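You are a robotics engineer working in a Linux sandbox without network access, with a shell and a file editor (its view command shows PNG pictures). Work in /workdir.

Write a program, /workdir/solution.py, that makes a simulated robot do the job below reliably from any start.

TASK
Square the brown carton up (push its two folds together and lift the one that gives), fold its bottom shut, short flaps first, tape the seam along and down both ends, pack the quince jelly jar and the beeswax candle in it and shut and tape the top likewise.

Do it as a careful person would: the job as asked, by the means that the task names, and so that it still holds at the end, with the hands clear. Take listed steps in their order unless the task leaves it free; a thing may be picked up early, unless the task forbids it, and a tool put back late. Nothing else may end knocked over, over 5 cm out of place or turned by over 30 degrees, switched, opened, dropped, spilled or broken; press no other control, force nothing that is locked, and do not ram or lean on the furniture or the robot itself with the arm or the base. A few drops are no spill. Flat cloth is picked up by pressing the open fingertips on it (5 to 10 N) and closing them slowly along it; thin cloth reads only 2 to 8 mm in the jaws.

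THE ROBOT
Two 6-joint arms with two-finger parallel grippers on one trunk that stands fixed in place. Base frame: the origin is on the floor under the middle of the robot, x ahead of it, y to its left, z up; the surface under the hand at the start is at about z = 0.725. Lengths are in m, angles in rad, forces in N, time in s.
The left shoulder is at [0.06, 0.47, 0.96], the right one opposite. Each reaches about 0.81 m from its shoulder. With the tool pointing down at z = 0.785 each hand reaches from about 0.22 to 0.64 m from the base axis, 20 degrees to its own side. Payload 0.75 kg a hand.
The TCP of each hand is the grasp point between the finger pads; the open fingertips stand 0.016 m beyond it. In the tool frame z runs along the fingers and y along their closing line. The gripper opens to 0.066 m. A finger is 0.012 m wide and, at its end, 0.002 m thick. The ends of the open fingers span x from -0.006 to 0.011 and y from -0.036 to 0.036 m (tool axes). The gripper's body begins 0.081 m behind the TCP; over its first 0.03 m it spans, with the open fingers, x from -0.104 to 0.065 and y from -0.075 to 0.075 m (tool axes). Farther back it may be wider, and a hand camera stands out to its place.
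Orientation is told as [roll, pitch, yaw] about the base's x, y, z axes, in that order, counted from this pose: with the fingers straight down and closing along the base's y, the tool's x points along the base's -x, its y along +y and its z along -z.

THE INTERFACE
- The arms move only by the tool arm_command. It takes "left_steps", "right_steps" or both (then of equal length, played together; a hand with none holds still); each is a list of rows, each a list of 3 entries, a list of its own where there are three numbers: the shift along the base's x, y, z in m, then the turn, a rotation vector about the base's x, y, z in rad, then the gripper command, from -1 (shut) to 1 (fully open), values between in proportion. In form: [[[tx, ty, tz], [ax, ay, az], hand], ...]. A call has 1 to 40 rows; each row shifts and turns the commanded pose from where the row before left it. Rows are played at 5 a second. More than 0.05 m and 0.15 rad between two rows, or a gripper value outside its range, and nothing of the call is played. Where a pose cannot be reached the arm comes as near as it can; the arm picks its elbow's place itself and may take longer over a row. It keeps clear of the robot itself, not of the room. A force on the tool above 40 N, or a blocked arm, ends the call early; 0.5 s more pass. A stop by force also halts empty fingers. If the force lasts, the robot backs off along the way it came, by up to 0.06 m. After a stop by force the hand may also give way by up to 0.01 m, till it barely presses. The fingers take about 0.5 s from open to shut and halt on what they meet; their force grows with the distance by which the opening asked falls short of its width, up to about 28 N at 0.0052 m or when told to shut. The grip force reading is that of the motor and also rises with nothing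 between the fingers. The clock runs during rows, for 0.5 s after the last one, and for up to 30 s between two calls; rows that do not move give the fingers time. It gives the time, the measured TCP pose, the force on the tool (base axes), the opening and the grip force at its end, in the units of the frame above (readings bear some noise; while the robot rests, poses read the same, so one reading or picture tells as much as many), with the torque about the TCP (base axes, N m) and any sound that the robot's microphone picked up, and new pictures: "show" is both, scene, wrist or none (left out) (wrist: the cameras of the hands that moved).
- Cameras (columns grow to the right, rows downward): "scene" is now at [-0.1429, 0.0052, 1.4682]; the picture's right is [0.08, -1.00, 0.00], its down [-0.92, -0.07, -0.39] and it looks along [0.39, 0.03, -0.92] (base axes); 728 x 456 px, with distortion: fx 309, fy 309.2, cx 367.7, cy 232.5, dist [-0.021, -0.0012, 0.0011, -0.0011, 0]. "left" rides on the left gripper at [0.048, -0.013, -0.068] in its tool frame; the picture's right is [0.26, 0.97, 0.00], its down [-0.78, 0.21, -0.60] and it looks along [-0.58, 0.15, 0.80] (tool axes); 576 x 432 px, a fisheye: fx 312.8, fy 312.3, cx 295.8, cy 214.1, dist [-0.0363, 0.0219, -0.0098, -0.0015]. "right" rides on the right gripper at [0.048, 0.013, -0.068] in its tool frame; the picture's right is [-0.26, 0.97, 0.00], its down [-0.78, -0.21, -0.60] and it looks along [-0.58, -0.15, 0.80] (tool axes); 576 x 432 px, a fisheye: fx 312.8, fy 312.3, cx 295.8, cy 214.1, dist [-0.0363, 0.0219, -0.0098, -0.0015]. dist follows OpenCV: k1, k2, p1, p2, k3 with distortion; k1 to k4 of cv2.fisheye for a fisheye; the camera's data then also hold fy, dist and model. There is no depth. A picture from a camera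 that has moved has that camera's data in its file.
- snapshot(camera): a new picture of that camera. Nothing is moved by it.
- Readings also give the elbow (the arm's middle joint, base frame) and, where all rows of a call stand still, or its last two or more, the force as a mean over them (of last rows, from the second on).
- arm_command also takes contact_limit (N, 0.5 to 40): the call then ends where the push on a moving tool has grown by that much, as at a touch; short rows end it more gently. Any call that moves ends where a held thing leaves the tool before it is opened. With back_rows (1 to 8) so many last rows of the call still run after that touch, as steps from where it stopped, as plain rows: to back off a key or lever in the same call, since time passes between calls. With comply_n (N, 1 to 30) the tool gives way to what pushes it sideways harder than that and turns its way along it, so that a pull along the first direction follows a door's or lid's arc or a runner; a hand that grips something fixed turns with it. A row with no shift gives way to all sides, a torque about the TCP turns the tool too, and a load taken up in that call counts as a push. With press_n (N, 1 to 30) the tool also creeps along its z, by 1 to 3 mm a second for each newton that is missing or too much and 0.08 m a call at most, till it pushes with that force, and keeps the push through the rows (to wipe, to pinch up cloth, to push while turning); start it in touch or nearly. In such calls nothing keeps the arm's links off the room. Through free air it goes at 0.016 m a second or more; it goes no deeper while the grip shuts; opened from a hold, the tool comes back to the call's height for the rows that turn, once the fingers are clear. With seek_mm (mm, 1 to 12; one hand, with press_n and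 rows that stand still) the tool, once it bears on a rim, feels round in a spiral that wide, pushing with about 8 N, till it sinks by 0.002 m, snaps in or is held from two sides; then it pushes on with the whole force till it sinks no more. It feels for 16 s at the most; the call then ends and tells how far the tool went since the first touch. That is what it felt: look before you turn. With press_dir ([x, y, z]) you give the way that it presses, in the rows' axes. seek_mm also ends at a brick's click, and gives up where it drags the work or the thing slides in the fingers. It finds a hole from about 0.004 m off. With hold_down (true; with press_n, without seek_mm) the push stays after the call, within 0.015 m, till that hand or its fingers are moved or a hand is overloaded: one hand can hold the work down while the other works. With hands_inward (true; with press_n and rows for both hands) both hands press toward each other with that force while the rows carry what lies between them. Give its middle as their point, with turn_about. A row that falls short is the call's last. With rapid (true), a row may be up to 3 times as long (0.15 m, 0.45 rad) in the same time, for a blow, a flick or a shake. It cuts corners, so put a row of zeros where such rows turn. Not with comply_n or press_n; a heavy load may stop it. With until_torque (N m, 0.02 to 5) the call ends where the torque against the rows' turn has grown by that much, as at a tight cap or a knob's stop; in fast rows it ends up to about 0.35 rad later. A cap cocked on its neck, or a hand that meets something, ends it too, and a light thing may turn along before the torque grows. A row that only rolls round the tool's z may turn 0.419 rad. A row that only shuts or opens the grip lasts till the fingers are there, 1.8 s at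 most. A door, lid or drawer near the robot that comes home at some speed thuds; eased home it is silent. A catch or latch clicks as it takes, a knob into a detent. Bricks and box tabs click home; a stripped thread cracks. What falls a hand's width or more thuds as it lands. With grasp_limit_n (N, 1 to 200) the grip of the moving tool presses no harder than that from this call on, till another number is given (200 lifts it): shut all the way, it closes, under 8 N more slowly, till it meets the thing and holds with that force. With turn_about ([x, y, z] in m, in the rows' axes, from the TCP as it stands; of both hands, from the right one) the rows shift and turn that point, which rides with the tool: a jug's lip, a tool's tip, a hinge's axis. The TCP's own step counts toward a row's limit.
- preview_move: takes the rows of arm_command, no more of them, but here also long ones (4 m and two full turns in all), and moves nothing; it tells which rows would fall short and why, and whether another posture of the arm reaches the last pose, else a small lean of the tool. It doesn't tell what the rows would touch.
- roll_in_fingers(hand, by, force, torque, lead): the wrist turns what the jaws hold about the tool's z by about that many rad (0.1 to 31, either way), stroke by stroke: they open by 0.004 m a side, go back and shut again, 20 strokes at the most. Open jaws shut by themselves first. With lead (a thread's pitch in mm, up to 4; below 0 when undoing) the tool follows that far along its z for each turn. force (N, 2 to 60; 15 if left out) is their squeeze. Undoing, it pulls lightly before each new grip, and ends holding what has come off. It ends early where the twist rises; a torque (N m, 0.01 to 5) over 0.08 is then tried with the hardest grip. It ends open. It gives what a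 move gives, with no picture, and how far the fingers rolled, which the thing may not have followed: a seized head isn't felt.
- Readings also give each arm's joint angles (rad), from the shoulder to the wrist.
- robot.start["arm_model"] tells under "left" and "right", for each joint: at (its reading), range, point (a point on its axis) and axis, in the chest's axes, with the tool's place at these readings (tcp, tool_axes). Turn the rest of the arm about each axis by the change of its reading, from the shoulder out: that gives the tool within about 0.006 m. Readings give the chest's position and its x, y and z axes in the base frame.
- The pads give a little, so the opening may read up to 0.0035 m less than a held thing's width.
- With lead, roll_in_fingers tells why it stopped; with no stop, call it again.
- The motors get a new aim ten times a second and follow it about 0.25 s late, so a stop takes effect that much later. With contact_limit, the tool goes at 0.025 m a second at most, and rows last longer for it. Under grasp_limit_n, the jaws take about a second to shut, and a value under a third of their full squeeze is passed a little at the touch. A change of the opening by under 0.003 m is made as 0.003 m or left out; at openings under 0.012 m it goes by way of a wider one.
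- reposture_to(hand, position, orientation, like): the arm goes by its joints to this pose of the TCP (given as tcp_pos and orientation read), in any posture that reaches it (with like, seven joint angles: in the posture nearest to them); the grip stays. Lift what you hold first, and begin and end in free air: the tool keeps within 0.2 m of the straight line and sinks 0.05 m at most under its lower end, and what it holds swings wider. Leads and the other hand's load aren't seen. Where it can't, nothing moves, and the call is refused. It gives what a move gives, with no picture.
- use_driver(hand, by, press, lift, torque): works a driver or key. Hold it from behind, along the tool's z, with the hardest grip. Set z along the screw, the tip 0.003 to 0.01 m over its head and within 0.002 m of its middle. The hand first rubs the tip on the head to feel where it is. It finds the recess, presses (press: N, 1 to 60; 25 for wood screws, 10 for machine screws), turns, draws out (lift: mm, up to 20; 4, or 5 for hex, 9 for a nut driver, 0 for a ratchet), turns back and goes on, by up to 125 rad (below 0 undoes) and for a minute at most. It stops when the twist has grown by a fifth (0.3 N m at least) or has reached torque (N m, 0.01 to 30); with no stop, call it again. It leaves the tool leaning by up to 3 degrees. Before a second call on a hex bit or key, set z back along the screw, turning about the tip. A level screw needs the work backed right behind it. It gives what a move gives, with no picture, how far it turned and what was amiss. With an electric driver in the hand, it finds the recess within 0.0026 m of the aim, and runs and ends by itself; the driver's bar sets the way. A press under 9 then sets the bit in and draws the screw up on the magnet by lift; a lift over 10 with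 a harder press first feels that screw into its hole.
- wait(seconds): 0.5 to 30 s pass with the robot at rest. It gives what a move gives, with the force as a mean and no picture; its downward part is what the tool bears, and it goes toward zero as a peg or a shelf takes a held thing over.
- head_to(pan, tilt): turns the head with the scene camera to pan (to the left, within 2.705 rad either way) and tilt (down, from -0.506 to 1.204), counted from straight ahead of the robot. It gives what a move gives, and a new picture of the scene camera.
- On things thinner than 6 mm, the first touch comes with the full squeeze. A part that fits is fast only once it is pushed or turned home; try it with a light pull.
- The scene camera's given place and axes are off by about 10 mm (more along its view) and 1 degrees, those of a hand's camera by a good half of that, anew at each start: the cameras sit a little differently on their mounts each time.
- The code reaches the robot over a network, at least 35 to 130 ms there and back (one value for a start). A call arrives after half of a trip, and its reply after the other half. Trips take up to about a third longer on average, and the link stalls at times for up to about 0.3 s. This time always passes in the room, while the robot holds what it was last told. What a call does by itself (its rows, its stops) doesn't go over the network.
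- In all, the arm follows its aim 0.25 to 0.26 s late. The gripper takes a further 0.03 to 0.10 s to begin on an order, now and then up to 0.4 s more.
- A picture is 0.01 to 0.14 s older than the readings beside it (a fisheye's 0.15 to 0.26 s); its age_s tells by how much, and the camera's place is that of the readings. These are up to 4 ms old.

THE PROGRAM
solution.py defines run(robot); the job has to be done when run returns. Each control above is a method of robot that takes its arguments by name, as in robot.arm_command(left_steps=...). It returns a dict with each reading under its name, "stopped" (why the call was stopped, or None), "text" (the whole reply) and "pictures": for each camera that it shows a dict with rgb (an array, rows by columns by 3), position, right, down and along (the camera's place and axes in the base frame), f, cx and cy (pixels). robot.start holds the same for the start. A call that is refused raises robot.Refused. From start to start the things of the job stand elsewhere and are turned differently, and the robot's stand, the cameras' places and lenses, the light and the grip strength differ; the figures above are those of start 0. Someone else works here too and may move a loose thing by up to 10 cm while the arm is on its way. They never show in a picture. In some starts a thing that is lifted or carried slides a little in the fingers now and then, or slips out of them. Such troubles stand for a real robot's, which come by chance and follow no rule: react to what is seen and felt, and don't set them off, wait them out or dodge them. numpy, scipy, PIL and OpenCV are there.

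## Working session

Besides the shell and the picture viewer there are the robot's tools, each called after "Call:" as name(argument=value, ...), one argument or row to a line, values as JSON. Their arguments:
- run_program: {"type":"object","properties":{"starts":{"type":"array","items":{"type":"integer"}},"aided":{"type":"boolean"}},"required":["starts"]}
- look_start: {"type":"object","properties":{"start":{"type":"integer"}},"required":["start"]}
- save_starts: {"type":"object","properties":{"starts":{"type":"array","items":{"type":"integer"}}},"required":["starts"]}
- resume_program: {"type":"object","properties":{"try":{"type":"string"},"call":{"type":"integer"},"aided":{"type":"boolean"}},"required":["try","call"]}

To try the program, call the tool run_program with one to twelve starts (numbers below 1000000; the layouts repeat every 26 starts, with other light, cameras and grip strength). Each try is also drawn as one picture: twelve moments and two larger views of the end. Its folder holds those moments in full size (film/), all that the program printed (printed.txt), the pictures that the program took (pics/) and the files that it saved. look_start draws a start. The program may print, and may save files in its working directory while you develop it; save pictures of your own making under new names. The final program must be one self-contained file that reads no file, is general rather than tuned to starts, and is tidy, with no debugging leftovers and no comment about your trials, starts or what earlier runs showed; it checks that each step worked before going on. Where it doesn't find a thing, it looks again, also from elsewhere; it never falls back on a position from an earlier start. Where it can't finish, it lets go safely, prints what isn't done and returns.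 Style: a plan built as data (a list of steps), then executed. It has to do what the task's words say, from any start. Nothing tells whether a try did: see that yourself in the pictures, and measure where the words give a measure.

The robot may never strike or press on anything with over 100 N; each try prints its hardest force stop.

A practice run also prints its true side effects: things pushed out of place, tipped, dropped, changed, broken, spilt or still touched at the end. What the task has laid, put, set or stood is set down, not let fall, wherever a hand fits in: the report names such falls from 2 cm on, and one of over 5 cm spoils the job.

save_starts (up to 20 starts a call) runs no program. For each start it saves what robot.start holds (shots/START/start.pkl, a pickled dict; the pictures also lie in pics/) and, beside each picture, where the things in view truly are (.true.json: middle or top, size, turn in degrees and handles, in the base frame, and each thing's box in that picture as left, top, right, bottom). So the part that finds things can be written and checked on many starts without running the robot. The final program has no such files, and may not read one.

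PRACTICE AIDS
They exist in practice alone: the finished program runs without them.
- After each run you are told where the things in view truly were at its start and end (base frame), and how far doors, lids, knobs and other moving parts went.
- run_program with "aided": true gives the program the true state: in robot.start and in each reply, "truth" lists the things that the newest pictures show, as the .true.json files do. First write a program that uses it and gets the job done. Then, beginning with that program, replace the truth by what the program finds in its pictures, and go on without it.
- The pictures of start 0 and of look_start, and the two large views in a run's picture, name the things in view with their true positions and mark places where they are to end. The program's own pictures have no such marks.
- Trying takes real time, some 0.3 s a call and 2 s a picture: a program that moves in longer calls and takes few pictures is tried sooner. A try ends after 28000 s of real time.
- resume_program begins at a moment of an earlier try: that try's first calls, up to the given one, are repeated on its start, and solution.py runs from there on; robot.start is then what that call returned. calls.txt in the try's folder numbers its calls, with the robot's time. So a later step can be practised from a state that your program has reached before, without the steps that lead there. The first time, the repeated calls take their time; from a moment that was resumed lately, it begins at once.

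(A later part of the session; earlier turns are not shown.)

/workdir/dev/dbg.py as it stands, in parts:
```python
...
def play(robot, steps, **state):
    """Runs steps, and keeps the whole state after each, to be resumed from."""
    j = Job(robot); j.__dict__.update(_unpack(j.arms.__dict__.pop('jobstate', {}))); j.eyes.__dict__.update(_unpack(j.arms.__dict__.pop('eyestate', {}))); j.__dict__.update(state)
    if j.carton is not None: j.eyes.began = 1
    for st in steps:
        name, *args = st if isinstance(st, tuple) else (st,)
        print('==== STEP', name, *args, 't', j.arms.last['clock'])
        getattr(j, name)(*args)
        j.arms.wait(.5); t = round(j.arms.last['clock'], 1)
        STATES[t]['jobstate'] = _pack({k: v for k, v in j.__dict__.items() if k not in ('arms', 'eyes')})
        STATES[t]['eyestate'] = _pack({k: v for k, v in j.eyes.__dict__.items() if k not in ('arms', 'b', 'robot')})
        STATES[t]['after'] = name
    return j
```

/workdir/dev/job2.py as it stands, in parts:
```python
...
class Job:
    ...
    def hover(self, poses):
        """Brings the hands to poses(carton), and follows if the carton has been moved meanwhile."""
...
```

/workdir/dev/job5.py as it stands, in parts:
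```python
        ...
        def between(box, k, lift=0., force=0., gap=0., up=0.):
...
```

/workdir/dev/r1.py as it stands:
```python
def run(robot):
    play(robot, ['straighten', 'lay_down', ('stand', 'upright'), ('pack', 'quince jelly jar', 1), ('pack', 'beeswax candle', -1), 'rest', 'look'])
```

```bash
cd /workdir/dev; cat model.py truth.py job1.py job2.py
```

```text
LONG, WIDE, WALL, FLAP, CARD = .2, .129, .101, .066, .0035
BOARD_X = .2
HEIGHT = {'inverted': FLAP + WALL / 2, 'upright': .002 + WALL / 2}


def heading(yaw):
    return np.array([np.cos(yaw), np.sin(yaw), 0.])


def wrapped(angle):
    return (angle + np.pi) % (2 * np.pi) - np.pi


class Carton:
    """The carton lying, inverted or upright: its middle c, the way u of its long walls, d of its short walls
    and t of the end that is worked on. flaps: how far that end's left, right, near and far flaps are folded."""

    def __init__(self, stance, x, y, yaw, angle=np.pi / 2, flaps=(0, 0, 0, 0), taped=False):
        self.stance, self.x, self.y, self.yaw, self.angle = stance, x, y, yaw, angle
        self.flaps, self.taped = np.array(flaps, float), taped
        self.u = heading(yaw)
        if stance == 'lying':
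            self.d, self.t = np.cos(angle) * self.u + np.sin(angle) * Z, np.cross(self.u, Z)
            self.c = np.array([x, y, TABLE + CARD / 2 + WIDE / 2 * np.sin(angle)])
        else:
            self.d, self.t = heading(yaw + angle), Z
            self.c = np.array([x, y, TABLE + HEIGHT[stance]])
        self.top = self.c + WALL / 2 * self.t

    def but(self, **changes):
        names = 'stance', 'x', 'y', 'yaw', 'angle', 'flaps', 'taped'
        return Carton(**{**{name: getattr(self, name) for name in names}, **changes})

    def toward(self, other, k):
        return self.but(**{n: getattr(self, n) + k * (getattr(other, n) - getattr(self, n)) for n in ('x', 'y', 'yaw', 'angle')})

    def off(self, other):
        return np.linalg.norm(self.c - other.c) + .1 * abs(self.yaw - other.yaw)

    def fold(self, hand):
        return self.c + SIDE[hand] * (LONG / 2 * self.u + WIDE / 2 * self.d)

    def on_seam(self, ahead, up=0.):
        """Where the roller's middle is when it rolls on the seam, so far toward the near end."""
        return self.top - ahead * self.u + (CARD / 2 + ROLLER + up) * Z

    def on_end(self, side, down):
        return self.top + side * (LONG / 2 + CARD + ROLLER) * self.u - down * Z
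def rect_pts(c, size, yaw):
    A = Rz(rad(yaw)); g = np.array(np.meshgrid(np.linspace(-.5, .5, 30) * size[0], np.linspace(-.5, .5, 30) * size[1], [0])).reshape(3, -1).T
    return (np.array(c) + g @ A.T)[:, :2]
class Eyes:
    def __init__(s, arms): s.b = arms
    @property
    def mock(s): return getattr(s.b.robot._r, 'mock', 0) is True
    def begin(s): s.b.note(s.b.robot.head_to(pan=0., tilt=.95))
    def carton(s, prior, **kw):
        b = s.b
        if s.mock and prior is not None and getattr(s, 'began', 0): c = prior
        else:
            b.snap(); c0, C, th = cpose(b); u, t = C[:, 0], C[:, 1]; d = np.cos(th) * u + np.sin(th) * C[:, 2]
            if prior is None: prior = Carton('lying', 0, 0, -np.pi / 2); s.began = 1
            if u @ prior.u < 0: u = -u
            if d @ (Z if prior.stance == 'lying' else prior.d) < 0: d = -d
            end = 'top' if t @ prior.t > 0 else 'bottom'
            if abs(t @ prior.t) < .7: print('WRONG STANCE', t); raise Trouble('stance')
            g = lambda k, i: rad(b.now[f'{k} {end} flap']['now']) if f'{k} {end} flap' in b.now else prior.flaps[i]
            sh = ('left', 'right') if C[:, 0] @ u > 0 else ('right', 'left'); lo = ('front', 'back') if C[:, 2] @ d > 0 else ('back', 'front')
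            c = prior.but(x=c0[0], y=c0[1], yaw=np.arctan2(u[1], u[0]), angle=np.arccos(u @ d), flaps=[g(k, i) for i, k in enumerate(sh + lo)])
            print('   carton', c.stance, c0, 'yaw %.1f angle %.1f' % (np.degrees(c.yaw), np.degrees(c.angle)), np.degrees(c.flaps).round())
        return c
    def gun(s):
        if not s.mock: s.b.snap(say=False)
        g = s.b.T.get('green tape gun') or {'handles': [[.27, -.38, .754]], 'yaw': 0}
        A = Rz(rad(g['yaw'])); return np.array(g['handles'][0]) + A @ [.234, -.034, 0], rad(g['yaw'])
    def held_gun(s, origin, axes):
        if s.mock: return origin, axes
        b = s.b; b.snap(say=False)
        g = b.T['green tape gun']; d = unit(np.array(g['centre']) - g['handles'][0]); a = b.at('right')
        y = -a.R[:, 1]; z = unit(np.cross(d, y)); x = rot(-z * np.arcsin(.185)) @ d
        o = np.array(g['handles'][0]) + .237 * x - .0275 * np.cross(z, x) + .0055 * z; A = np.column_stack([x, np.cross(z, x), z])
        print('   gun seen', 'green tape gun' in b.now, 'off', np.round((o - origin) @ axes * 1000), np.degrees(rvec(axes.T @ A)).round(1))
        return o, A
    def item(s, name):
        if not s.mock: s.b.snap(say=False)
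        return np.array(s.b.T[name]['centre'])
    def clutter(s):
        T = s.b.T; o, yaw = s.gun(); a = np.linspace(0, 2 * np.pi, 24); ring = np.c_[np.cos(a), np.sin(a)]
        l = T.get('carton leaflet') or {'centre': [.7, 0, 0], 'size': [.42, .193], 'yaw': -90}
        leaf = rect_pts(l['centre'], l['size'], l['yaw']); tray = rect_pts(T['gift tray']['centre'], T['gift tray']['size'], T['gift tray']['yaw'])
        g = np.vstack([[-.11, .058] + .055 * ring, .012 * ring, np.linspace([-.295, .045], [-.17, .045], 10), np.linspace([-.07, .09], [-.01, .026], 8)])
        tall = np.vstack([leaf, o[:2] + g @ Rz(yaw)[:2, :2].T] + [T[n]['centre'][:2] + .025 * ring for n in ('quince jelly jar', 'beeswax candle')])
        return np.vstack([tall, tray]), tall


REST = {h: Way([.35, -SIDE[h] * .42, .98], R0) for h in HANDS}


def squaring_room(flat, low, tall):
    """The room round the flat carton, and the room for the hands at its folds."""
    rim = [(a, b) for a in np.linspace(-.168, .168, 17) for b in (-.117, .117)]
    rim += [(a, b) for a in (-.168, .168) for b in np.linspace(-.1, .1, 11)]
    hands = [(a, b) for a in (-.2, -.23, -.26, -.295) for b in (-.03, 0, .03)] + [(a, b) for a in (.2, .235) for b in (-.02, .02)]
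    axes = np.array([flat.u, flat.t])[:, :2]
    return low.query(flat.c[:2] + np.array(rim) @ axes)[0].min(), tall.query(flat.c[:2] + np.array(hands) @ axes)[0].min()


def squaring_place(flat, low, tall):
    """Where the flat carton has room to be squared and then taken by its near flaps."""
    low, tall = cKDTree(low), cKDTree(tall)
    ranked = []
    for x in np.arange(.38, .475, .01):
        for y in np.arange(-.08, .045, .01):
            for yaw in rad(np.arange(-115, -64, 5)):
                place = flat.but(x=x, y=y, yaw=yaw)
                rim, hands = squaring_room(place, low, tall)
                nearest = x - .045 * np.cos(yaw) - .1 * abs(np.cos(yaw))
                cost = 10 * max(0, .015 - rim) + 10 * max(0, .025 - hands) + max(0, .44 - nearest) + .05 * flat.off(place)
                ranked.append((cost, len(ranked), place))
    at_start = squaring_room(flat, low, tall)[0]

    def with_the_way(entry):
        rim = min(squaring_room(flat.toward(entry[2], k), low, tall)[0] for k in (.2, .4, .6, .8))
        return entry[0] + 5 * max(0, min(.012, at_start) - rim)
    return min(sorted(ranked)[:60], key=with_the_way)[2]


TAPING = dict(x=.41, y=-.05, yaw=rad(-33))


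def carried(held, carton, place, lift):
    """The poses of hands that hold the standing carton, once it is at another place."""
    A = Rz(place.yaw - carton.yaw)
    return {h: Way(place.c + A @ (way.p - carton.c) + lift * Z, A @ way.R) for h, way in held.items()}


FLIPPED = Rz(np.pi) @ R0
GUN_GRIP, GUN_NOSE, GUN_MASS = np.array([-.2, .034, -.007]), np.array([.01, .034, -.029]), np.array([-.125, .045, 0])
GUN_WEIGHT, SWIVEL, NEAR_LEAN, ROLLER, CELL = 4.4, 38, 54, .012, LONG / 12


def gun_in_hand(swivel):
    """The gun's roller and axes in the tool's frame, when it has swivelled so many degrees between the pads."""
    axes = (Ry(-rad(swivel)) @ FLIPPED).T
    return -axes @ GUN_GRIP, axes


def gun_raised(roller, yaw, angle, turn=0., lift=0.):
    """The gun's roller and axes, once it is tipped up over its nose from where it lies."""
    axes = Rz(yaw + rad(turn)) @ Ry(rad(angle))
    return roller + Rz(yaw) @ GUN_NOSE - axes @ GUN_NOSE + lift * (Z - .7 * X), axes


def gun_rolling(way, lean):
    """The gun's axes as it rolls along a level way, its handle leaning ahead."""
    down, across = -np.cos(rad(lean)) * Z - np.sin(rad(lean)) * way, np.cross(Z, way)
    return np.column_stack([down, np.cross(across, down), across])


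def holding(roller, axes, in_hand, force=(0, 0, 0), grip=None):
    R = axes @ in_hand[1].T
    arm = R @ in_hand[0]
    return Way(roller - arm, R, force, grip, np.cross(arm, force))
SQUEEZE = 8
ITEMS, TRAY = {'quince jelly jar': .066, 'beeswax candle': .061}, .73


def leaning(lean, toward, closing):
    """A tool that points down, and by lean toward a level direction."""
    return frame(np.sin(lean) * toward - np.cos(lean) * Z, closing)


def in_turn(stages):
    """From a list of poses for both hands to a list of poses for each."""
    return {h: [stage[h] for stage in stages] for h in stages[0]}


def rolled(hand, point, R):
    """Of the two rolls of a tool, the one that keeps its wrist from the limits."""
    def strain(R):
        way = eased(hand, tip_at(point, R))
        return abs(ik(hand, way.p, way.R)[0][5] - .5)
    return min((R, R @ Rz(np.pi)), key=strain)


class Job:
    def __init__(self, robot):
        self.arms = Dbg(robot)
        self.eyes = Eyes(self.arms)
        self.carton = None

    def rest(self, hands=HANDS):
        arms = self.arms
        arms.move({h: eased(h, arms.goal[h].moved(max(0, .97 - arms.goal[h].p[2]) * Z)) for h in hands})
        arms.travel({h: REST[h] for h in hands})

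    def look(self, **changes):
        self.carton = self.eyes.carton(self.carton and self.carton.but(**changes))
        self.arms.world(carton=self.carton)  #D
        return self.carton

    def hover(self, poses):
        """Brings the hands to poses(carton), and follows if the carton has been moved meanwhile."""
        for _ in range(4):
            before = self.carton
            self.arms.travel(poses(before))
            if self.look().off(before) < .012:
                return self.carton
        raise Trouble('the carton does not stay in one place')

    def begin(self):
        self.rest()
        self.eyes.begin()
        self.look()

    def drag_flat(self, place):
        arms = self.arms

        def on(flat, h, z, force=(0, 0, 0)):
            return tip_at(np.r_[(flat.c + SIDE[h] * .1 * flat.u)[:2], z], frame(-Z, -flat.u), force, -1)
        flat = self.hover(lambda flat: {h: on(flat, h, TABLE + .1) for h in HANDS})
        arms.place({h: on(flat, h, TABLE + .028) for h in HANDS}, .003)
        level = {h: arms.touch(h, .035)[2] for h in HANDS}
        pull = {h: 2.5 * unit(on(place, h, 0).p - on(flat, h, 0).p + 1e-6) for h in HANDS}
        arms.move({h: [on(flat, h, level[h], -6 * Z)] + [on(flat.toward(place, k), h, level[h], pull[h] - 6 * Z) for k in np.linspace(.05, 1, 6)]
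                   + [on(place, h, level[h], -4 * Z), on(place, h, level[h] + .01), on(place, h, TABLE + .1)] for h in HANDS}, step=.012, turn=.06)
        self.look(x=place.x, y=place.y, yaw=place.yaw)

    def push_folds(self, lifts):
        """Pushes the two folds together and lifts the right one. lifts: the fingertips' heights over the table."""
        arms = self.arms

        def poke(flat, h, point, force=(0, 0, 0), roll=0.):
            """The left hand pushes with its shut fingers, the right one with the outer of its open ones."""
            if h == 'left':
                R = leaning(rad(33 + 10 * roll), flat.u, -flat.u) @ Rz(roll * np.pi / 2)
                return tip_at(point + roll * (.006 * Z - .006 * flat.u), R, force, -1)
            R = leaning(rad(18), -flat.u, -flat.u)
            return tip_at(point + .033 * R[:, 1], R, force, 1)

        def beside(flat, h, out, z):
            return np.r_[(flat.fold(h) + SIDE[h] * out * flat.u)[:2], z]

        def tips():
            return {h: arms.at(h).tip - (h == 'right') * .033 * arms.at(h).R[:, 1] for h in HANDS}

        def span():
            return np.linalg.norm(tips()['right'] - tips()['left'])
        flat = self.hover(lambda flat: {h: poke(flat, h, beside(flat, h, .012, TABLE + .11)) for h in HANDS})
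        u, begun = flat.u, flat.angle
        arms.place({h: poke(flat, h, beside(flat, h, .016, TABLE + .02)) for h in HANDS}, .003, step=.02)
        level = {h: arms.touch(h, .04)[2] - poke(flat, h, 0 * Z).tip[2] + lifts[h] for h in HANDS}
        level['right'] += max(0, WIDE * np.sin(begun) - .016)
        print(level)  #D
        arms.place({h: poke(flat, h, beside(flat, h, .014, level[h])) for h in HANDS}, .001, step=.005)
        arms.show('ready')  #D
        for force in (0, 5):
            arms.move({h: poke(flat, h, beside(flat, h, 0, level[h]), -SIDE[h] * force * u) for h in HANDS}, step=.004)
        arms.show('pressed')
        start, first_span = tips(), span()
        print('span', first_span)  #D

        def raised(angle, force, roll=0.):
            angle = max(rad(angle), begun)
            lift = WIDE * ((np.cos(angle) - np.cos(begun)) * u + (np.sin(angle) - np.sin(begun)) * Z)
            along = unit(LONG * u + WIDE * (np.cos(angle) * u + np.sin(angle) * Z))
            return {'left': poke(flat, 'left', np.r_[start['left'][:2], level['left']], force * (along @ u) * u, roll),
                    'right': poke(flat, 'right', np.r_[start['right'][:2], level['right']] + lift, -force * along)}

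        def gives():
            if begun > rad(20) or self.eyes.mock:
                return True
            for angle, force in ((7, 18), (14, 16), (25, 8), (35, 6)):
                if abs(span() - LONG - WIDE) > .022:
                    return False
                arms.move(raised(angle, force), step=.008)
                arms.show(str(angle)); arms.snap(); print(first_span - span())  #D
            return first_span - span() > .007
        gave = gives()
        if gave:
            arms.move(in_turn([raised(48, 5), raised(60, 5), raised(62, 5, .5), raised(64, 5, 1)]), step=.008)
            arms.show('rolled'); arms.snap()  #D
            arms.move(in_turn([raised(a, 6, 1) for a in (76, 88, 100)]), step=.008)
            arms.show('up'); arms.snap()  #D
            arms.move(in_turn([raised(a, 5, 1) for a in (108, 115)]), step=.008)
            arms.show('up'); arms.snap()  #D
            arms.wait(6)
            arms.move(in_turn([raised(100, 3, 1), raised(85, 2, 1), raised(70, 0, 1)]), step=.008)
        else:
            arms.move({h: arms.at(h).moved(SIDE[h] * .005 * u) for h in HANDS}, step=.008)
        arms.move({h: [arms.goal[h].moved(SIDE[h] * .015 * u), arms.goal[h].moved(SIDE[h] * .02 * u + .1 * Z)] for h in HANDS}, step=.015)
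        self.look(angle=rad(66) if gave else begun)

    def square(self):
        for left, right in ((.0035, .0085), (.002, .0085), (.0035, .0105), (.005, .007), (.002, .0065), (.005, .0105)):
            for _ in range(3 * (self.carton.angle < rad(20))):
                place = squaring_place(self.carton, *self.eyes.clutter())
                if self.carton.off(place) < .014:
                    break
                self.drag_flat(place)
            self.push_folds({'left': left, 'right': right})
            if self.carton.angle > rad(52):
                return
        raise Trouble('the carton would not open')

    def nudge(self, place):
        """Pushes the lying carton by the near edge of its upper flap."""
        arms = self.arms

        def behind(tube, h, gap, up=0.):
            edge = tube.c + WIDE / 2 * tube.d + (WALL / 2 + FLAP + .01 + gap) * tube.t + SIDE[h] * .085 * tube.u
            return tip_at(edge + (up - .015) * Z, frame(-Z, -tube.u), grip=-1)
        tube = self.hover(lambda tube: {h: behind(tube, h, .015, .06) for h in HANDS})
        arms.place({h: behind(tube, h, .015) for h in HANDS}, .004)
        arms.move({h: [behind(tube.toward(place, k), h, 0) for k in np.linspace(0, 1, 5)] + [behind(place, h, .015), behind(place, h, .015, .06)]
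                   for h in HANDS}, step=.01, turn=.06)
        self.look(x=place.x, y=place.y, yaw=place.yaw)

    def stand(self, stance, place=(.33, 0.)):
        """Takes the lying carton by its near short flaps and stands it on its far end."""
        arms = self.arms
        for _ in range(3):
            tube = self.carton
            if tube.x - .1 * abs(np.cos(tube.yaw)) > .425:
                break
            self.nudge(tube.but(x=max(.445, tube.x + .02), yaw=-np.pi / 2))

        def pinch(tube, h, back, grip=None, c=None, turn=0.):
            R = leaning(rad(50), -tube.t, -tube.u)
            p = SIDE[h] * (LONG + CARD) / 2 * tube.u + .097 * tube.t - .014 * tube.d - back * R[:, 2]
            A = rot(-turn * tube.u)
            return Way((tube.c if c is None else c) + A @ p, A @ R, grip=grip)
        self.rest()
        tube = self.hover(lambda tube: {h: pinch(tube, h, .05, 1).moved(.09 * Z, grip=1) for h in HANDS})
        arms.place({h: pinch(tube, h, .046).moved(.032 * Z) for h in HANDS}, .003)
        arms.place({h: pinch(tube, h, 0) for h in HANDS}, .003, step=.015)
        arms.set_grip({h: -1 for h in HANDS}, 6)
        arms.show('pinch'); arms.snap()  #D
        if not all(.001 < arms.opening(h) < .008 for h in HANDS) and not self.eyes.mock:
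            raise Trouble('the flaps were missed')
        goal = Carton(stance, *place, -np.pi / 2)
        square = tube.but(angle=np.pi / 2)

        def carried(k, z):
            return {h: pinch(square.toward(square.but(yaw=goal.yaw), k), h, 0, None, np.r_[(tube.c + k * (goal.c - tube.c))[:2], z], k * np.pi / 2)
                    for h in HANDS}
        high = TABLE + .15
        arms.move(in_turn([carried(0, square.c[2] + .03)] + [carried(k, min(high, square.c[2] + .04 + .2 * k)) for k in np.linspace(.1, 1, 10)]), step=.012, turn=.06)
        arms.settle(HANDS, .003)
        arms.show('turned'); arms.snap()  #D
        arms.move(carried(1, goal.c[2] - .025), step=.005, contact_limit=7)
        arms.show('down'); arms.snap()  #D
        arms.set_grip({h: .3 for h in HANDS})
        arms.move({h: eased(h, arms.goal[h].moved(.06 * Z - .02 * arms.goal[h].R[:, 2])) for h in HANDS}, step=.015)
        self.carton = goal
        arms.world(carton=goal)  #D
        self.rest()
        self.look()
```

```bash
cd /workdir/dev; cat job3.py job4.py job5.py
```

```text
    def fold_short(self):
        """Creases the two short flaps against their walls and, holding them so, turns the carton for taping."""
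        arms = self.arms

        def arc(box, h, angle, force=0., radius=.045):
            out, angle = SIDE[h] * box.u, rad(angle)
            R = rolled(h, box.top + LONG / 2 * out + .04 * Z, leaning(rad(8), -out, box.u))
            inward = -np.cos(angle) * out - np.sin(angle) * Z
            on_flap = box.top - .004 * Z + (LONG / 2 - radius * np.sin(angle)) * out + radius * np.cos(angle) * Z
            return tip_at(on_flap - .004 * inward - .012 * R[:, 0] + .034 * np.sign(R[:, 1] @ out) * R[:, 1], R, force * inward, 1)
        box = self.hover(lambda box: {h: arc(box, h, -20, radius=.1) for h in HANDS})
        arms.place({h: arc(box, h, -25) for h in HANDS}, .003)
        arms.move({h: [arc(box, h, a, 4 * (a > 0)) for a in np.linspace(-10, 125, 10)] + [arc(box, h, 125)] for h in HANDS}, step=.008)
        arms.show('in'); arms.snap()  #D
        for grip in (0, -.5, -1):
            arms.set_grip({h: grip for h in HANDS}, 5, grasp_limit_n=15)
        arms.show('creased'); arms.snap()  #D
        place, held = box.but(angle=np.pi / 2, **TAPING), {h: arms.at(h) for h in HANDS}
        if not all(.003 < arms.opening(h) < .02 for h in HANDS) and not self.eyes.mock:
            place = box
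        arms.move(in_turn([carried(held, box, box.toward(place, k), .01) for k in np.linspace(0, 1, 7)] + [carried(held, box, place, -.002)]), step=.012, turn=.06)
        arms.show('carried'); arms.snap()  #D
        arms.set_grip({h: .4 for h in HANDS}, 3, grasp_limit_n=200)
        arms.move({h: [arms.goal[h].moved(.02 * Z, grip=.7), eased(h, arms.goal[h].moved(.11 * Z))] for h in HANDS}, step=.015)
        self.carton = place.but(flaps=rad([100, 100, 0, 0]))
        self.rest()
        self.look()

    def fold_long(self):
        """Creases one long flap after the other, the second hand backing the carton."""
        arms = self.arms

        def arc(box, h, angle, force=0., radius=.05, push=0.):
            out, angle = -SIDE[h] * box.d, rad(angle)
            R = rolled(h, box.top + WIDE / 2 * out + .04 * Z, leaning(rad(44), -out, box.d))
            inward = -np.cos(angle) * out - np.sin(angle) * Z
            on_flap = box.top + (WIDE / 2 - radius * np.sin(angle)) * out + radius * np.cos(angle) * Z
            return eased(h, tip_at(on_flap - .004 * inward, R, force * inward - push * out, -1))
        box = self.hover(lambda box: {h: arc(box, h, -25, radius=.1) for h in HANDS})
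        sweep = ((0, 1), (10, 7), (20, 7), (35, 7), (50, 7), (70, 7), (90, 7))
        beside = arc(box, 'left', 0, radius=.015).moved(.018 * box.d)
        arms.place({'right': arc(box, 'right', -20), 'left': beside}, .003)
        arms.move(in_turn([{'right': arc(box, 'right', a, f), 'left': arc(box, 'left', 0, f * np.cos(rad(a)), .015)} for a, f in sweep]), step=.006)
        arms.show('one'); arms.snap()  #D
        arms.move({'right': [arc(box, 'right', 90, 13)] * 2, 'left': [beside, arc(box, 'left', -20)]}, step=.01)
        arms.settle(['left'], .003)
        arms.move(in_turn([{'left': arc(box, 'left', a, f), 'right': arc(box, 'right', 90, 13, push=.6 * f * np.cos(rad(a)))}
                           for a, f in sweep + ((90, 12),)]), step=.006)
        arms.show('two'); arms.snap()  #D
        arms.wait(3)
        arms.move({h: [arc(box, h, 90, 5), arc(box, h, 50), eased(h, arc(box, h, 40).moved(.05 * Z - SIDE[h] * .05 * box.d))] for h in HANDS}, step=.015)
        self.rest()
        self.look(flaps=rad([100, 100, 55, 55]))

    def hold_shut(self):
        """The left hand presses both long flaps down, astride the seam near its end."""
        arms = self.arms

        def astride(box, z, force=0., grip=1):
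            return {'left': tip_at(box.top - .06 * box.u + z * Z, leaning(rad(25), box.u, -box.d), -force * Z, grip)}
        box = self.hover(lambda box: astride(box, .1))
        arms.place(astride(box, .05))
        arms.move(in_turn([astride(box, *stage) for stage in ((.024, 0, 1), (.022, 8, .9), (.016, 15, .7), (.008, 18, .5), (0, 18, .3))]), step=.006)
        arms.move(astride(box, arms.at('left').tip[2] - box.top[2], 20, .1), step=.006)
        arms.show('hold', 'left')  #D
        self.look(flaps=rad([100, 100, 90, 90]))

    def gun_stages(self, home):
        stages = (45, -4, 0), (52, -10, 0), (60, -20, 0), (67, -33, 0), (74, -50, .02), (82, -70, .04), (90, -90, .06)
        return [holding(*gun_raised(*home, *stage), self.in_hand).moved(force=(GUN_WEIGHT if stage[2] else 2) * Z) for stage in stages]

    def sight_gun(self):
        """Sees how the gun truly lies to the hand as it is read."""
        at = self.arms.at('right')
        roller, axes = self.eyes.held_gun(at.p + at.R @ self.in_hand[0], at.R @ self.in_hand[1])
        self.in_hand = at.R.T @ (roller - at.p), at.R.T @ axes
        self.arms.load['right'] = GUN_WEIGHT, self.in_hand[0] + self.in_hand[1] @ GUN_MASS

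    def take_gun(self):
        """Lifts the gun's handle in a loose grip, so that it swivels, and then stands the gun up."""
        arms = self.arms

        def turned(gun, about):
            """The gun turned about a point of its own, till the wrist can reach the way that it lies."""
            handle = gun[0] + Rz(gun[1]) @ GUN_GRIP - SH['right']
            yaw = min(gun[1], np.arctan2(handle[1], handle[0]) - rad(12))
            return gun[0] + (Rz(gun[1]) - Rz(yaw)) @ about, yaw
        seen = self.eyes.gun()
        for _ in range(4):
            grasp = holding(*gun_raised(*turned(seen, GUN_GRIP), 0), gun_in_hand(0))
            arms.travel({'right': grasp.moved(.2 * Z, grip=1)})
            before, seen = seen, self.eyes.gun()
            if np.linalg.norm(seen[0] - before[0]) < .012 and abs(seen[1] - before[1]) < .1:
                break
        home = turned(before, GUN_NOSE)
        arms.place({'right': grasp.moved(.055 * Z)}, .003)
        arms.place({'right': grasp}, step=.015)
        arms.set_grip({'right': -1}, 8, grasp_limit_n=12)
        arms.show('grip', 'right')  #D
        arms.move({'right': [holding(*gun_raised(*home, a), gun_in_hand(a)).moved(force=2 * Z) for a in np.linspace(5, SWIVEL, 8)]}, step=.015)
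        arms.set_grip({'right': -1}, 5, grasp_limit_n=200)
        self.gun_home, self.in_hand = turned(before, GUN_MASS), gun_in_hand(SWIVEL)
        arms.move({'right': self.gun_stages(home)}, step=.015)
        arms.goal['right'] = arms.goal['right'].moved()
        self.sight_gun()
        arms.world(gun=self.in_hand)  #D

    def return_gun(self):
        arms, home = self.arms, self.gun_home
        stages = self.gun_stages(home)[::-1]
        arms.place({'right': stages[0].moved()}, .003, step=.02)
        self.sight_gun()
        stages = self.gun_stages(home)[::-1]
        arms.goal['right'], arms.load['right'] = arms.goal['right'].moved(force=GUN_WEIGHT * Z), None
        arms.move({'right': stages}, step=.012)
        arms.show('nose down', 'right'); arms.snap()  #D
        arms.set_grip({'right': -1}, 4, grasp_limit_n=12)
        arms.move({'right': [holding(*gun_raised(*home, a), gun_in_hand(a)).moved(force=2 * (a > 0) * Z) for a in np.linspace(SWIVEL - 3, 0, 8)]}, step=.012)
        arms.show('down', 'right'); arms.snap()  #D
        arms.set_grip({'right': 1}, 4, grasp_limit_n=200)
        arms.world(gun=None)  #D
        self.in_hand = None
        arms.shift('right', .15 * Z, step=.02)
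        self.rest(['right'])

    def gun_at(self, point, lean, force=(0, 0, 0)):
        return {'right': holding(point, gun_rolling(-self.carton.u, lean), self.in_hand, force)}

    def roller(self):
        at = self.arms.at('right')
        return at.p + at.R @ self.in_hand[0]

    def told(self, tag):  #D
        arms, ahead = self.arms, -self.carton.u; v = self.roller() - self.carton.top; F = arms.force('right')  #D
        print(tag, '%4.0f %3.0f %4.0f' % (v @ ahead * 1e3, v @ np.cross(Z, ahead) * 1e3, v[2] * 1e3), 'F %.0f %.0f' % (F @ ahead, F[2]), 'op', arms.opening('right'), arms.sounds[-1:], arms.sounds.count('rip'))  #D

    def roll(self, start, along, into, lean, length, force):
        """Presses the roller on at start, rolls it so far along and lifts it."""
        arms, off = self.arms, start - .014 * into
        arms.place(self.gun_at(np.r_[off[:2], max(off[2], self.carton.on_seam(0, .008)[2])], lean), .004, step=.015, turn=.07)
        self.sight_gun()
        arms.place(self.gun_at(off, lean), step=.012, turn=.07)
        for _ in range(3):
            arms.move(self.gun_at(start, lean, force * into), step=.004)
            self.told('press')  #D
            gap, pressed = np.clip((self.roller() - start) @ into, -.01, .01), start
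            gap *= not self.eyes.mock  #D
            if abs(gap) < .003:
                break
            start = start + .8 * gap * into
        for part in np.linspace(0, length, 1 + int(np.ceil(length / .04)))[1:]:
            arms.move(self.gun_at(pressed + part * along, lean, force * into), step=.0045)
            self.told('roll')  #D
            if self.eyes.mock: arms.sounds += ['rip'] * 3  #D
        arms.move(in_turn([self.gun_at(pressed + length * along - up * into, lean) for up in (0, .014)]), step=.006)
        self.told('lifted')  #D

    def lay(self, pieces, *passes):
        """Rolls the passes till so many pieces of the strip have been heard to stick: harder and beside if need be."""
        for aside, harder in ((0, 0), (0, 2), (.008, 2), (-.008, 2), (.015, 2), (-.015, 2)):
            for start, along, into, lean, length, force in passes:
                self.roll(start + aside * self.carton.d, along, into, lean, length, force + harder)
                if self.arms.sounds.count('rip') >= pieces:
                    return
        raise Trouble('the tape would not stick')

    def tape_far_end(self):
        arms, box = self.arms, self.carton
        arms.world(box=(box.top - .085 * Z, np.column_stack([box.u, box.d, Z]), np.array([.1035, .068, .085])))  #D
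        arms.sounds.clear()
        arms.move(self.gun_at(box.on_seam(-.15) - .1 * box.d, -10), step=.02)
        self.lay(3, (box.on_end(1, .052), Z, -box.u, -10, .048, 6.5))
        arms.move(self.gun_at(box.on_seam(-.128, .014), -10), step=.01)

    def tape_seam(self):
        """Once the first pieces keep the flaps down, the left hand makes way."""
        arms, box = self.arms, self.carton
        first, middle, last = [(box.on_seam(start), -box.u, -Z, lean, length, 7)
                               for start, length, lean in ((-.096, .045, -5), (-.056, .112, 10), (.05, .047, NEAR_LEAN))]
        self.lay(6, first)
        hand = arms.at('left')
        arms.move({'left': [hand, hand.moved(.02 * Z), hand.moved(.05 * Z - .06 * box.u + .14 * box.d)]}, step=.008)
        arms.travel({'left': Way([.34, .24, 1.], self.beside_seam(0)['left'].R, grip=0)})
        self.lay(12, middle)
        self.lay(15, last, middle)

    def beside_seam(self, back, force=0.):
        box = self.carton
        R = leaning(rad(42), -box.d, box.u)
        return {'left': eased('left', tip_at(box.top + .015 * box.u + .042 * box.d + .002 * Z - back * R[:, 2], R, -force * Z, 0))}

    def tape_near_end(self):
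        """The left hand keeps the carton in its place. A first press lets the gun settle in the jaws;
        at the end it tips back, so that its blade cuts."""
        arms, box = self.arms, self.carton
        arms.place(self.beside_seam(.04), .004)
        arms.move(in_turn([self.beside_seam(.004), self.beside_seam(0, 12)]), step=.006)
        arms.show('held', 'left')  #D
        self.lay(18, *[(box.on_end(-1, .005), -Z, box.u, NEAR_LEAN, length, 7) for length in (0, .04)])
        for out, down, lean in ((.02, .045, 40), (.05, .04, 30), (.055, -.035, 22)):
            arms.move(self.gun_at(box.on_end(-1, down) - out * box.u, lean), step=.008, turn=.06)
            self.told('cut')  #D
        arms.move(self.gun_at(box.on_seam(.14, .02) - .13 * box.d, 10), step=.015)
        if self.eyes.mock: arms.sounds += ['snap']  #D
        if arms.sounds[-1] != 'snap':
            raise Trouble('the tape was not cut')
        arms.move(in_turn([self.beside_seam(0), self.beside_seam(.06)]), step=.008)
        self.look(taped=True)
        self.rest(['left'])

    def clasp(self, spot, pitch, place, tipped):
        """Takes the inverted carton by its end walls between the pads of the outer fingers, and sets it down
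        at place, tipped away from the robot. spot: how far toward the far wall and the top from its middle."""
        arms = self.arms

        def between(box, k, lift=0., force=0., gap=0., up=0.):
            now, angle = box.toward(place, k), k * rad(tipped)
            A = Rz(now.yaw + np.pi / 2) @ Ry(angle)
            middle = np.array([now.x, now.y, TABLE + HEIGHT['inverted'] * np.cos(angle) + (WIDE + CARD) / 2 * np.sin(angle) + lift])
            ways = {}
            for h in HANDS:
                out, R = -SIDE[h] * Y, Ry(rad(pitch)) @ leaning(rad(22), SIDE[h] * Y, Y)
                point = [spot[0], 0, spot[1]] + (LONG / 2 + .002 + gap) * out + .033 * SIDE[h] * R[:, 1]
                ways[h] = tip_at(middle + A @ point + up * (Z - .4 * X), A @ R, -force * A @ out, 1)
            return ways
        box = self.hover(lambda box: between(box, 0, gap=.02, up=.04))
        arms.place(between(box, 0, gap=.015), .003)
        arms.move(in_turn([between(box, 0), between(box, 0, 0, SQUEEZE), between(box, 0, .012, SQUEEZE)]), step=.005)
        arms.show('clamped'); arms.snap()  #D
        arms.move(in_turn([between(box, k, .018, SQUEEZE) for k in np.linspace(.05, .5, 6)]), step=.01, turn=.06)
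        arms.show('half'); arms.snap()  #D
        arms.move(in_turn([between(box, k, .018, SQUEEZE) for k in np.linspace(.58, 1, 6)]), step=.01, turn=.06)
        arms.show('carried'); arms.snap()  #D
        arms.move(in_turn([between(box, 1, -.006, SQUEEZE), between(box, 1, -.002)]), step=.006)
        arms.show('down'); arms.snap()  #D
        arms.move(in_turn([between(box, 1, gap=.015), {h: eased(h, way) for h, way in between(box, 1, gap=.025, up=.05).items()}]), step=.012)
        self.carton = place
        arms.world(carton=place)  #D
        self.rest()
        self.look()

    def straighten(self):
        self.clasp((0, WALL / 2 - .014), -15, self.carton.but(x=.44, y=0., yaw=-np.pi / 2), 0)

    def lay_down(self):
        """Tips the inverted carton, so that it lies with its open end toward the robot."""
        self.clasp((-WIDE / 2 + .012, -.015), -63, Carton('lying', .45, 0., -np.pi / 2, taped=True), 90)

    def pack(self, name, side):
        """Sets a thing on the carton's floor, on its far (1) or near (-1) side. The hand's camera faces the free side."""
        arms, height = self.arms, ITEMS[name]

        def holding_top(foot, box, up=0., grip=None):
            across = side * np.cross(Z, box.u)
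            return {'left': Way(foot + (height - .002 + up) * Z, leaning(rad(8), across, np.cross(Z, across)), grip=grip)}
        seen = self.eyes.item(name)
        for _ in range(4):
            foot = np.r_[seen[:2], TRAY]
            arms.travel(holding_top(foot, self.carton, .09, 1))
            seen = self.eyes.item(name)
            if np.linalg.norm(seen[:2] - foot[:2]) < .012:
                break
        arms.place(holding_top(foot, self.carton, .035))
        arms.show('over', 'left'); arms.snap('left')  #D
        arms.place(holding_top(foot, self.carton), step=.012)
        arms.snap('left')  #D
        arms.set_grip({'left': -1}, 7, grasp_limit_n=14)
        arms.show('grip', 'left')  #D
        arms.move(in_turn([holding_top(foot, self.carton, .02), holding_top(foot, self.carton, .19)]), step=.02)
        box = self.look()
        floor = np.r_[(box.c + side * .029 * np.cross(Z, box.u))[:2], TABLE + .005]
        arms.place(holding_top(floor, box, .19), step=.025)
        arms.show('above', 'left'); arms.snap('left'); arms.snap()  #D
        arms.place(holding_top(floor, box, .03), step=.015)
        arms.touch('left', .045)
        arms.show('down', 'left'); arms.snap('left'); arms.snap()  #D
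        arms.set_grip({'left': 1}, 4, grasp_limit_n=200)
        arms.move(holding_top(floor, box, .15), step=.02)
        print(arms.snap('left') and arms.T[name])  #D
```

```bash
cd /workdir/dev; cat mock.py logwrap.py res.py p.sh cam.py mont.py geo.py; ls ../runs | tail -20; python3 res.py 068; python3 res.py 064
```

```text
"""Kinematic dry run: python3 mock.py RUNDIR CALL  |  python3 mock.py shots/N"""
import sys, pickle, runpy, copy, json, os
sys.path.insert(0, '/workdir/dev')
from geo import *
GP = gun_pts()
class Mock:
    mock = True
    class Refused(Exception): pass
    def __init__(s, src, call=None):
        s.truth = {}
        if call is None:
            st = pickle.load(open(src + '/start.pkl', 'rb'))
            for c in ('scene', 'left', 'right'):
                for t in json.load(open(f'{src}/pics/000_{c}.true.json'))['things']: s.truth[t['name']] = t
        else:
            log = pickle.load(open(src + '/log.pkl', 'rb')); st = {}
            for n, kw, r in log[:call + 1 if call >= 0 else None]:
                st.update(r)
                for t in r.get('truth') or []: s.truth[t['name']] = t
        s.st = st; st['truth'] = list(s.truth.values()); s.start = copy.deepcopy(st); s.n = 0
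        if call is not None and 'RESUME' in open('/workdir/solution.py').read()[:40000]: s.fix = True
        s.pose = {h: (np.array(st[h + '_tcp_pos']), rpy2R(st[h + '_orientation'])) for h in SH}
    def reply(s): s.n += 1; s.st['stopped'] = None; s.st['text'] = ''; s.st['mock'] = True; s.st['pictures'] = {'scene': None, 'left': None, 'right': None}; r = copy.deepcopy(s.st); r['pictures'] = {c: {} for c in r['pictures']}; return r
    W = {}
    C = None
    def world(s, **kw):
        if 'carton' in kw:
            c = kw.pop('carton'); v = np.cross(c.t, c.u)
            if c.stance == 'lying': s.C = (c.c, np.column_stack([c.u, Z, c.t]), np.array([.1 + .0645 * abs(np.cos(c.angle)), .002 + .0645 * np.sin(c.angle), .1165]))
            else:
                up = .066 * max(np.cos(c.flaps).max(), 0); lo = .725; hi = c.top[2] + up
                s.C = (np.r_[c.c[:2], (lo + hi) / 2], np.column_stack([c.u, v, Z]), np.array([.1035, .068, (hi - lo) / 2]))
        s.W.update(kw)
    def clash(s, worst):
        P = {h: arm_pts(h, joints(s.st, h), s.st[h + '_opening']) for h in SH}; d = {}
        far = {h: P[h][np.linalg.norm(P[h] - s.pose[h][0], axis=1) > .045] for h in SH}
        d['hands'] = dpts(P['left'], P['right'])
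        for h in SH:
            d[h + '-board'] = dboard(P[h]); d[h + '-table'] = far[h][:, 2].min() - .725
            if s.travel and s.C: d[h + '-travel'] = dbox(P[h], *s.C)
            for n, b in s.W.items():
                if n != 'gun' and b is not None: d[h + '-' + n] = dbox(far[h], *b)
        if s.W.get('gun') is not None:
            p, R = s.pose['right']; o, G = s.W['gun']; g = p + (o + GP @ G.T) @ R.T
            d['gun-left'] = dpts(g, P['left']); d['gun-board'] = dboard(g); body = GP[:, 0] < -.03
            d['gun-table'] = g[:, 2].min() - .725
            for n, b in s.W.items():
                if n != 'gun' and b is not None: d['gun-' + n] = dbox(g[body], *b)
        for k, v in d.items(): worst[k] = min(worst.get(k, 9), v)
    def arm_command(s, **kw):
        hs = [h for h in SH if kw.get(h + '_steps')]; bad = {}; worst = {}
        n = len(kw[hs[0] + '_steps']); assert n <= 40
        touch = 'contact_limit' in kw
        import traceback; s.travel = any(f.name == 'travel' for f in traceback.extract_stack())
        if touch: n = max(1, int(n * .55))
        for i in range(n):
            for h in hs:
                t, a, g = kw[h + '_steps'][i]; p, R = s.pose[h]; q = joints(s.st, h)
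                assert np.linalg.norm(t) <= .05 and np.linalg.norm(a) <= .15 and -1 <= g <= 1, (t, a, g)
                p = p + t; R = rot(a) @ R; qs = ik(h, p, R)
                if not qs: bad[h] = ('reach', p)
                else:
                    q1 = min(qs, key=lambda x: np.abs(x - q).sum())
                    if margin(q1) < 0 or np.abs(q1 - q).max() > .6: bad[h] = ('limit/jump', np.degrees(q).round(), np.degrees(q1).round())
                    q = q1; worst[h + '-limit'] = min(worst.get(h + '-limit', 9), margin(q) / 5); worst[h + '-q5'] = min(worst.get(h + '-q5', 9), abs(q[4]) / 10)
                s.pose[h] = p, R; s.st[h + '_tcp_pos'] = np.round(p, 4).tolist(); s.st[h + '_orientation'] = R2rpy(R).tolist(); s.st[h + '_joint angles'] = np.insert(q, 2, 0).tolist()
                s.st[h + '_opening'] = round((g + 1) * .033, 4)
            s.clash(worst)
        if bad: print('!!!!!!', bad)
        near = {k: round(float(v), 3) for k, v in worst.items() if v < float(os.environ.get('NEAR', .015)) and (k.split('-')[0] not in SH or k.split('-')[0] in hs)}
        if near:
            import traceback
            st = [f for f in traceback.extract_stack() if 'solution' in f.filename and f.name not in ('move', 'f', 'place', 'travel', 'settle', 'shift')]
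            print('   ## near', f'{st[-1].name}:{st[-1].lineno}', near)
        s.st['clock'] = round(s.st['clock'] + .5 + .2 * n, 1)
        r = s.reply()
        if touch: r['stopped'] = 'touch'
        return r
    def reposture_to(s, hand, position, orientation, like):
        s.pose[hand] = np.array(position), rpy2R(orientation); s.st[hand + '_tcp_pos'] = position; s.st[hand + '_orientation'] = orientation; s.st[hand + '_joint angles'] = like
        if margin(np.delete(like, 2)) < 0: print('!!!!! post', hand, np.degrees(like).round())
        return s.reply()
    def __getattr__(s, n): return lambda **kw: s.reply()
if __name__ == '__main__':
    runpy.run_path('/workdir/solution.py')['run'](Mock(sys.argv[1], int(sys.argv[2]) if len(sys.argv) > 2 else None))


import pickle as _pk
_run = run
class _Log:
    def __init__(s, r):
        s._r = r; s.start = r.start; s.Refused = r.Refused; s.log = [('start', {}, s._strip(r.start))]
    def _strip(s, r):
        r = dict(r); r['pictures'] = {c: {k: (v if k != 'rgb' else int(np.asarray(v, np.int64).sum())) for k, v in p.items()} for c, p in (r.get('pictures') or {}).items()}; return r
    def __getattr__(s, n):
        def f(**kw):
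            r = getattr(s._r, n)(**kw); s.log.append((n, kw, s._strip(r))); return r
        return f
def run(robot):
    L = _Log(robot)
    try: _run(L)
    finally:
        if not getattr(robot, 'mock', False) is True: _pk.dump(L.log, open('log.pkl', 'wb')); _pk.dump(STATES, open('states.pkl', 'wb'))
"""python3 res.py RUN [STEPNAME|CALL] -> ord.py with the state after that step; without, lists the steps"""
import sys, pickle, glob
run = glob.glob('/workdir/runs/' + sys.argv[1] + '*')[0]
calls = [(int(l.split()[0]), float(l.split()[1]), l.split()[3]) for l in open(run + '/calls.txt') if l.split()[0].isdigit()]
S = pickle.load(open(run + '/states.pkl', 'rb'))
def call_at(t): return min((c for c in calls if c[2] == 'wait'), key=lambda c: abs(c[1] - t))[0]
if len(sys.argv) < 3:
    print([(v['after'], t, call_at(t)) for t, v in S.items() if 'after' in v]); sys.exit()
if sys.argv[2].isdigit(): t = [c[1] for c in calls if c[0] == int(sys.argv[2])][0]; k = min(S, key=lambda x: abs(x - t)); n = sys.argv[2]
else: k = [t for t, v in S.items() if v.get('after') == sys.argv[2]][-1]; n = call_at(k)
print('try', run.split('/')[-1], 'call', n, 't', k); open('/workdir/dev/ord.py', 'w').write('RESUME = %r\n' % pickle.dumps(S[k]))
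#!/bin/bash
# p.sh RUN [pattern] : printed output, shortened
f=$(ls -d /workdir/runs/$1* | head -1); grep -v "STOP" $f/printed.txt | sed 's/  */ /g; s/np.float64//g' | cut -c1-${W:-150} | grep -E "${2:-.}"
import numpy as np, cv2, json
from kin import *
from PIL import Image
class Cam:
    def __init__(s, d, rgb=None):
        s.rgb = d.get('rgb') if rgb is None else rgb
        s.p = np.array(d['position'], float)
        R = np.column_stack([d['right'], d['down'], d['along']]); u, _, v = np.linalg.svd(R); s.R = u @ v
        s.f = np.array([d['f'], d['fy']]); s.c = np.array([d['cx'], d['cy']]); s.k = np.array(d['dist'], float); s.fish = d['model'] == 'fisheye'
    def moved(s, dp, dr):
        import copy; c = copy.copy(s); c.p = s.p + dp; c.R = rot(dr) @ s.R; return c
    def project(s, P):
        q = (np.asarray(P, float) - s.p) @ s.R; k = s.k
        if s.fish:
            r = np.hypot(q[..., 0], q[..., 1]) + 1e-12; t = np.arctan2(r, q[..., 2]); t2 = t * t
            xy = q[..., :2] * (t * (1 + t2 * (k[0] + t2 * (k[1] + t2 * (k[2] + t2 * k[3])))) / r)[..., None]
        else:
            x, y = q[..., 0] / q[..., 2], q[..., 1] / q[..., 2]; r2 = x * x + y * y; g = 1 + r2 * (k[0] + r2 * (k[1] + r2 * k[4]))
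            xy = np.stack([x * g + 2 * k[2] * x * y + k[3] * (r2 + 2 * x * x), y * g + k[2] * (r2 + 2 * y * y) + 2 * k[3] * x * y], -1)
        return xy * s.f + s.c
    def rays(s, uv):
        uv = np.asarray(uv, float); K = np.array([[s.f[0], 0, s.c[0]], [0, s.f[1], s.c[1]], [0, 0, 1]])
        xy = (cv2.fisheye.undistortPoints(uv.reshape(-1, 1, 2), K, s.k) if s.fish else cv2.undistortPoints(uv.reshape(-1, 1, 2), K, s.k)).reshape(uv.shape)
        d = np.concatenate([xy, np.ones(xy.shape[:-1] + (1,))], -1) @ s.R.T
        return d / np.linalg.norm(d, axis=-1, keepdims=True)
    def on_plane(s, uv, z):
        d = s.rays(uv); return s.p + d * ((z - s.p[2]) / d[..., 2])[..., None]
def load(png):
    return Cam(json.load(open(png[:-4] + '.json')), np.array(Image.open(png).convert('RGB')))
def draw(cam, segs, scale=2, img=None, col=(0, 0, 255)):
    if img is None: img = cv2.resize(cam.rgb, None, fx=scale, fy=scale, interpolation=cv2.INTER_CUBIC)
    for a, b in segs:
        P = np.linspace(a, b, 12)
        if (((P - cam.p) @ cam.R)[:, 2] < 0.005).any(): continue
        uv = (cam.project(P) + .5) * scale - .5
        cv2.polylines(img, [np.round(uv * 8).astype(np.int32)], False, col, 1, cv2.LINE_AA, 3)
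    return img
import sys
from PIL import Image, ImageDraw
def mont(files, cols=3, scale=1.0, out='/workdir/v/a.png', crop=None, rot=False):
    ims=[Image.open(f).convert('RGB') for f in files]
    if rot: ims=[i.rotate(180) if 'scene' not in f else i for i,f in zip(ims,files)]
    if crop: ims=[i.crop(crop) for i in ims]
    ims=[i.resize((int(i.width*scale),int(i.height*scale)),Image.LANCZOS) for i in ims]
    w=max(i.width for i in ims); h=max(i.height for i in ims)
    W=Image.new('RGB',(w*min(cols,len(ims)),h*((len(ims)+cols-1)//cols)))
    for k,(i,f) in enumerate(zip(ims,files)):
        ImageDraw.Draw(i).text((3,3),f.split('/')[-1],fill=(0,255,255))
        W.paste(i,((k%cols)*w,(k//cols)*h))
    W.save(out)
if __name__=='__main__':
    import argparse
    a=argparse.ArgumentParser(); a.add_argument('files',nargs='+'); a.add_argument('-c',type=int,default=3); a.add_argument('-s',type=float,default=1); a.add_argument('-o',default='/workdir/v/a.png'); a.add_argument('-k'); a.add_argument('-r',action='store_true')
    a=a.parse_args(); mont(a.files,a.c,a.s,a.o,tuple(map(int,a.k.split(','))) if a.k else None,a.r)
"""Point models of hands, arms and the gun, for designing poses."""
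from kin import *
def boxpts(lo, hi, n=(3, 3, 3)):
    return np.array(np.meshgrid(*[np.linspace(a, b, k) for a, b, k in zip(lo, hi, n)])).reshape(3, -1).T
def hand_pts(op=0.):
    P = []
    for d in np.linspace(0, .09, 10):
        for s in (-1, 1):
            for x in (-.006 - d * .2, .006 + d * .2):
                P += [[x, s * op / 2, .016 - d], [x, s * min(op / 2 + .002 + d * .5, .075), .016 - d]]
    P = [np.array(P), boxpts([-.033, -.075, -.104], [.025, .075, -.079], (3, 9, 2)), boxpts([.035, -.025, -.094], [.065, .03, -.07], (2, 3, 2)),
         boxpts([-.125, -.045, -.149], [-.045, .045, -.104], (5, 5, 3))]
    a = np.linspace(0, 2 * np.pi, 10, endpoint=False)
    P += [np.c_[.036 * np.cos(a), .036 * np.sin(a), z + 0 * a] for z in np.linspace(-.11, -.23, 7)]
    return np.vstack(P)
def arm_pts(h, q, op=0.):
    p, F, pts, _ = fk(h, q, True); el, wr = pts[2], pts[4]
    d = unit(wr - el); u = unit(np.cross(d, Z + .01)); v = np.cross(d, u); a = np.linspace(0, 2 * np.pi, 8, endpoint=False)
    fore = np.vstack([el + (wr - el) * k + .036 * (np.outer(np.cos(a), u) + np.outer(np.sin(a), v)) for k in np.linspace(0, 1, 12)])
    return np.vstack([p + hand_pts(op) @ F.T, fore])
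def gun_pts():
    a = np.linspace(0, 2 * np.pi, 20, endpoint=False); P = []
    for z in (-.029, 0, .025):
        P += [np.c_[.012 * np.cos(a[::2]), .012 * np.sin(a[::2]), z + 0 * a[::2]], np.c_[-.11 + .055 * np.cos(a), .058 + .055 * np.sin(a), z + 0 * a], [[-.014, .026, z]]]
    P += [boxpts([-.295, .023, -.015], [-.174, .045, .015], (8, 2, 2)), [[-.174 * k, -.008 + .03 * k, -.029] for k in np.linspace(0, 1, 10)]]
    return np.vstack(P)
def dbox(P, c, A, half):
    d = np.abs((P - c) @ A) - half
    return (np.linalg.norm(np.maximum(d, 0), axis=1) + np.minimum(d.max(1), 0)).min()
def dboard(P): return dbox(P, np.array([-.1, 0, .733]), np.eye(3), np.array([.3, .7, .1]))
def dpts(P, Q):
    from scipy.spatial import cKDTree
    return cKDTree(P).query(Q)[0].min()
049_start1
050_start1
051_start1
052_start1
053_start1
054_start1
055_start1
056_start0
057_start1
058_start1
059_start0
060_start0
061_start0
062_start0
063_start0
064_start0
065_start0
066_start0
067_start0
068_start0
[('look', 392.9, 253), ('look', 394.0, 253), ('look', 394.7, 253), ('look', 397.3, 253), ('look', 400.4, 268), ('look', 403.4, 268), ('look', 405.6, 268), ('look', 407.7, 268), ('straighten', 408.8, 268), ('look', 413.0, 268), ('look', 414.1, 268), ('look', 415.4, 268), ('look', 418.9, 268), ('look', 421.3, 268), ('look', 424.6, 268), ('look', 427.7, 268), ('look', 430.5, 268)]
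[('take_gun', 226.7, 130), ('tape_far_end', 250.1, 151), ('tape_seam', 307.2, 199), ('tape_near_end', 355.6, 237), ('look', 388.5, 253)]
```

```bash
cd /workdir/dev; python3 - <<'E'
import re
s=open('job5.py').read()
s=s.replace("box = self.hover(lambda box: between(box, 0, gap=.02, up=.04))","box = self.hover(lambda box: between(box, 0, gap=.07, up=.06))")
open('job5.py','w').write(s)
s=open('dbg.py').read()
s=s.replace("j = Job(robot); j.__dict__","j = Job(robot); j.arms.__dict__.pop('after', None); j.__dict__")
open('dbg.py','w').write(s)
E
python3 res.py 064 253; ./mk.sh ord.py model.py truth.py job1.py job2.py job3.py job4.py job5.py r1.py; NEAR=.02 python3 mock.py ../runs/064_start0 253 2>&1 | grep -E '##|!!!|STEP|Error|Trouble|line'
```

```text
try 064_start0 call 253 t 388.5
==== STEP straighten t 388.5
==== STEP lay_down t 411.0
==== STEP stand upright t 436.1
   ## near stand:650 {'left-board': 0.012, 'right-board': 0.012}
   ## near stand:650 {'left-board': 0.017, 'right-board': 0.017}
   ## near stand:651 {'left-board': 0.012, 'right-board': 0.012}
   ## near set_grip:224 {'left-board': 0.019, 'right-board': 0.02}
==== STEP pack quince jelly jar 1 t 464.9
==== STEP pack beeswax candle -1 t 489.7
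   ## near pack:933 {'left-travel': 0.016}
==== STEP rest t 519.5
==== STEP look t 526.9
```

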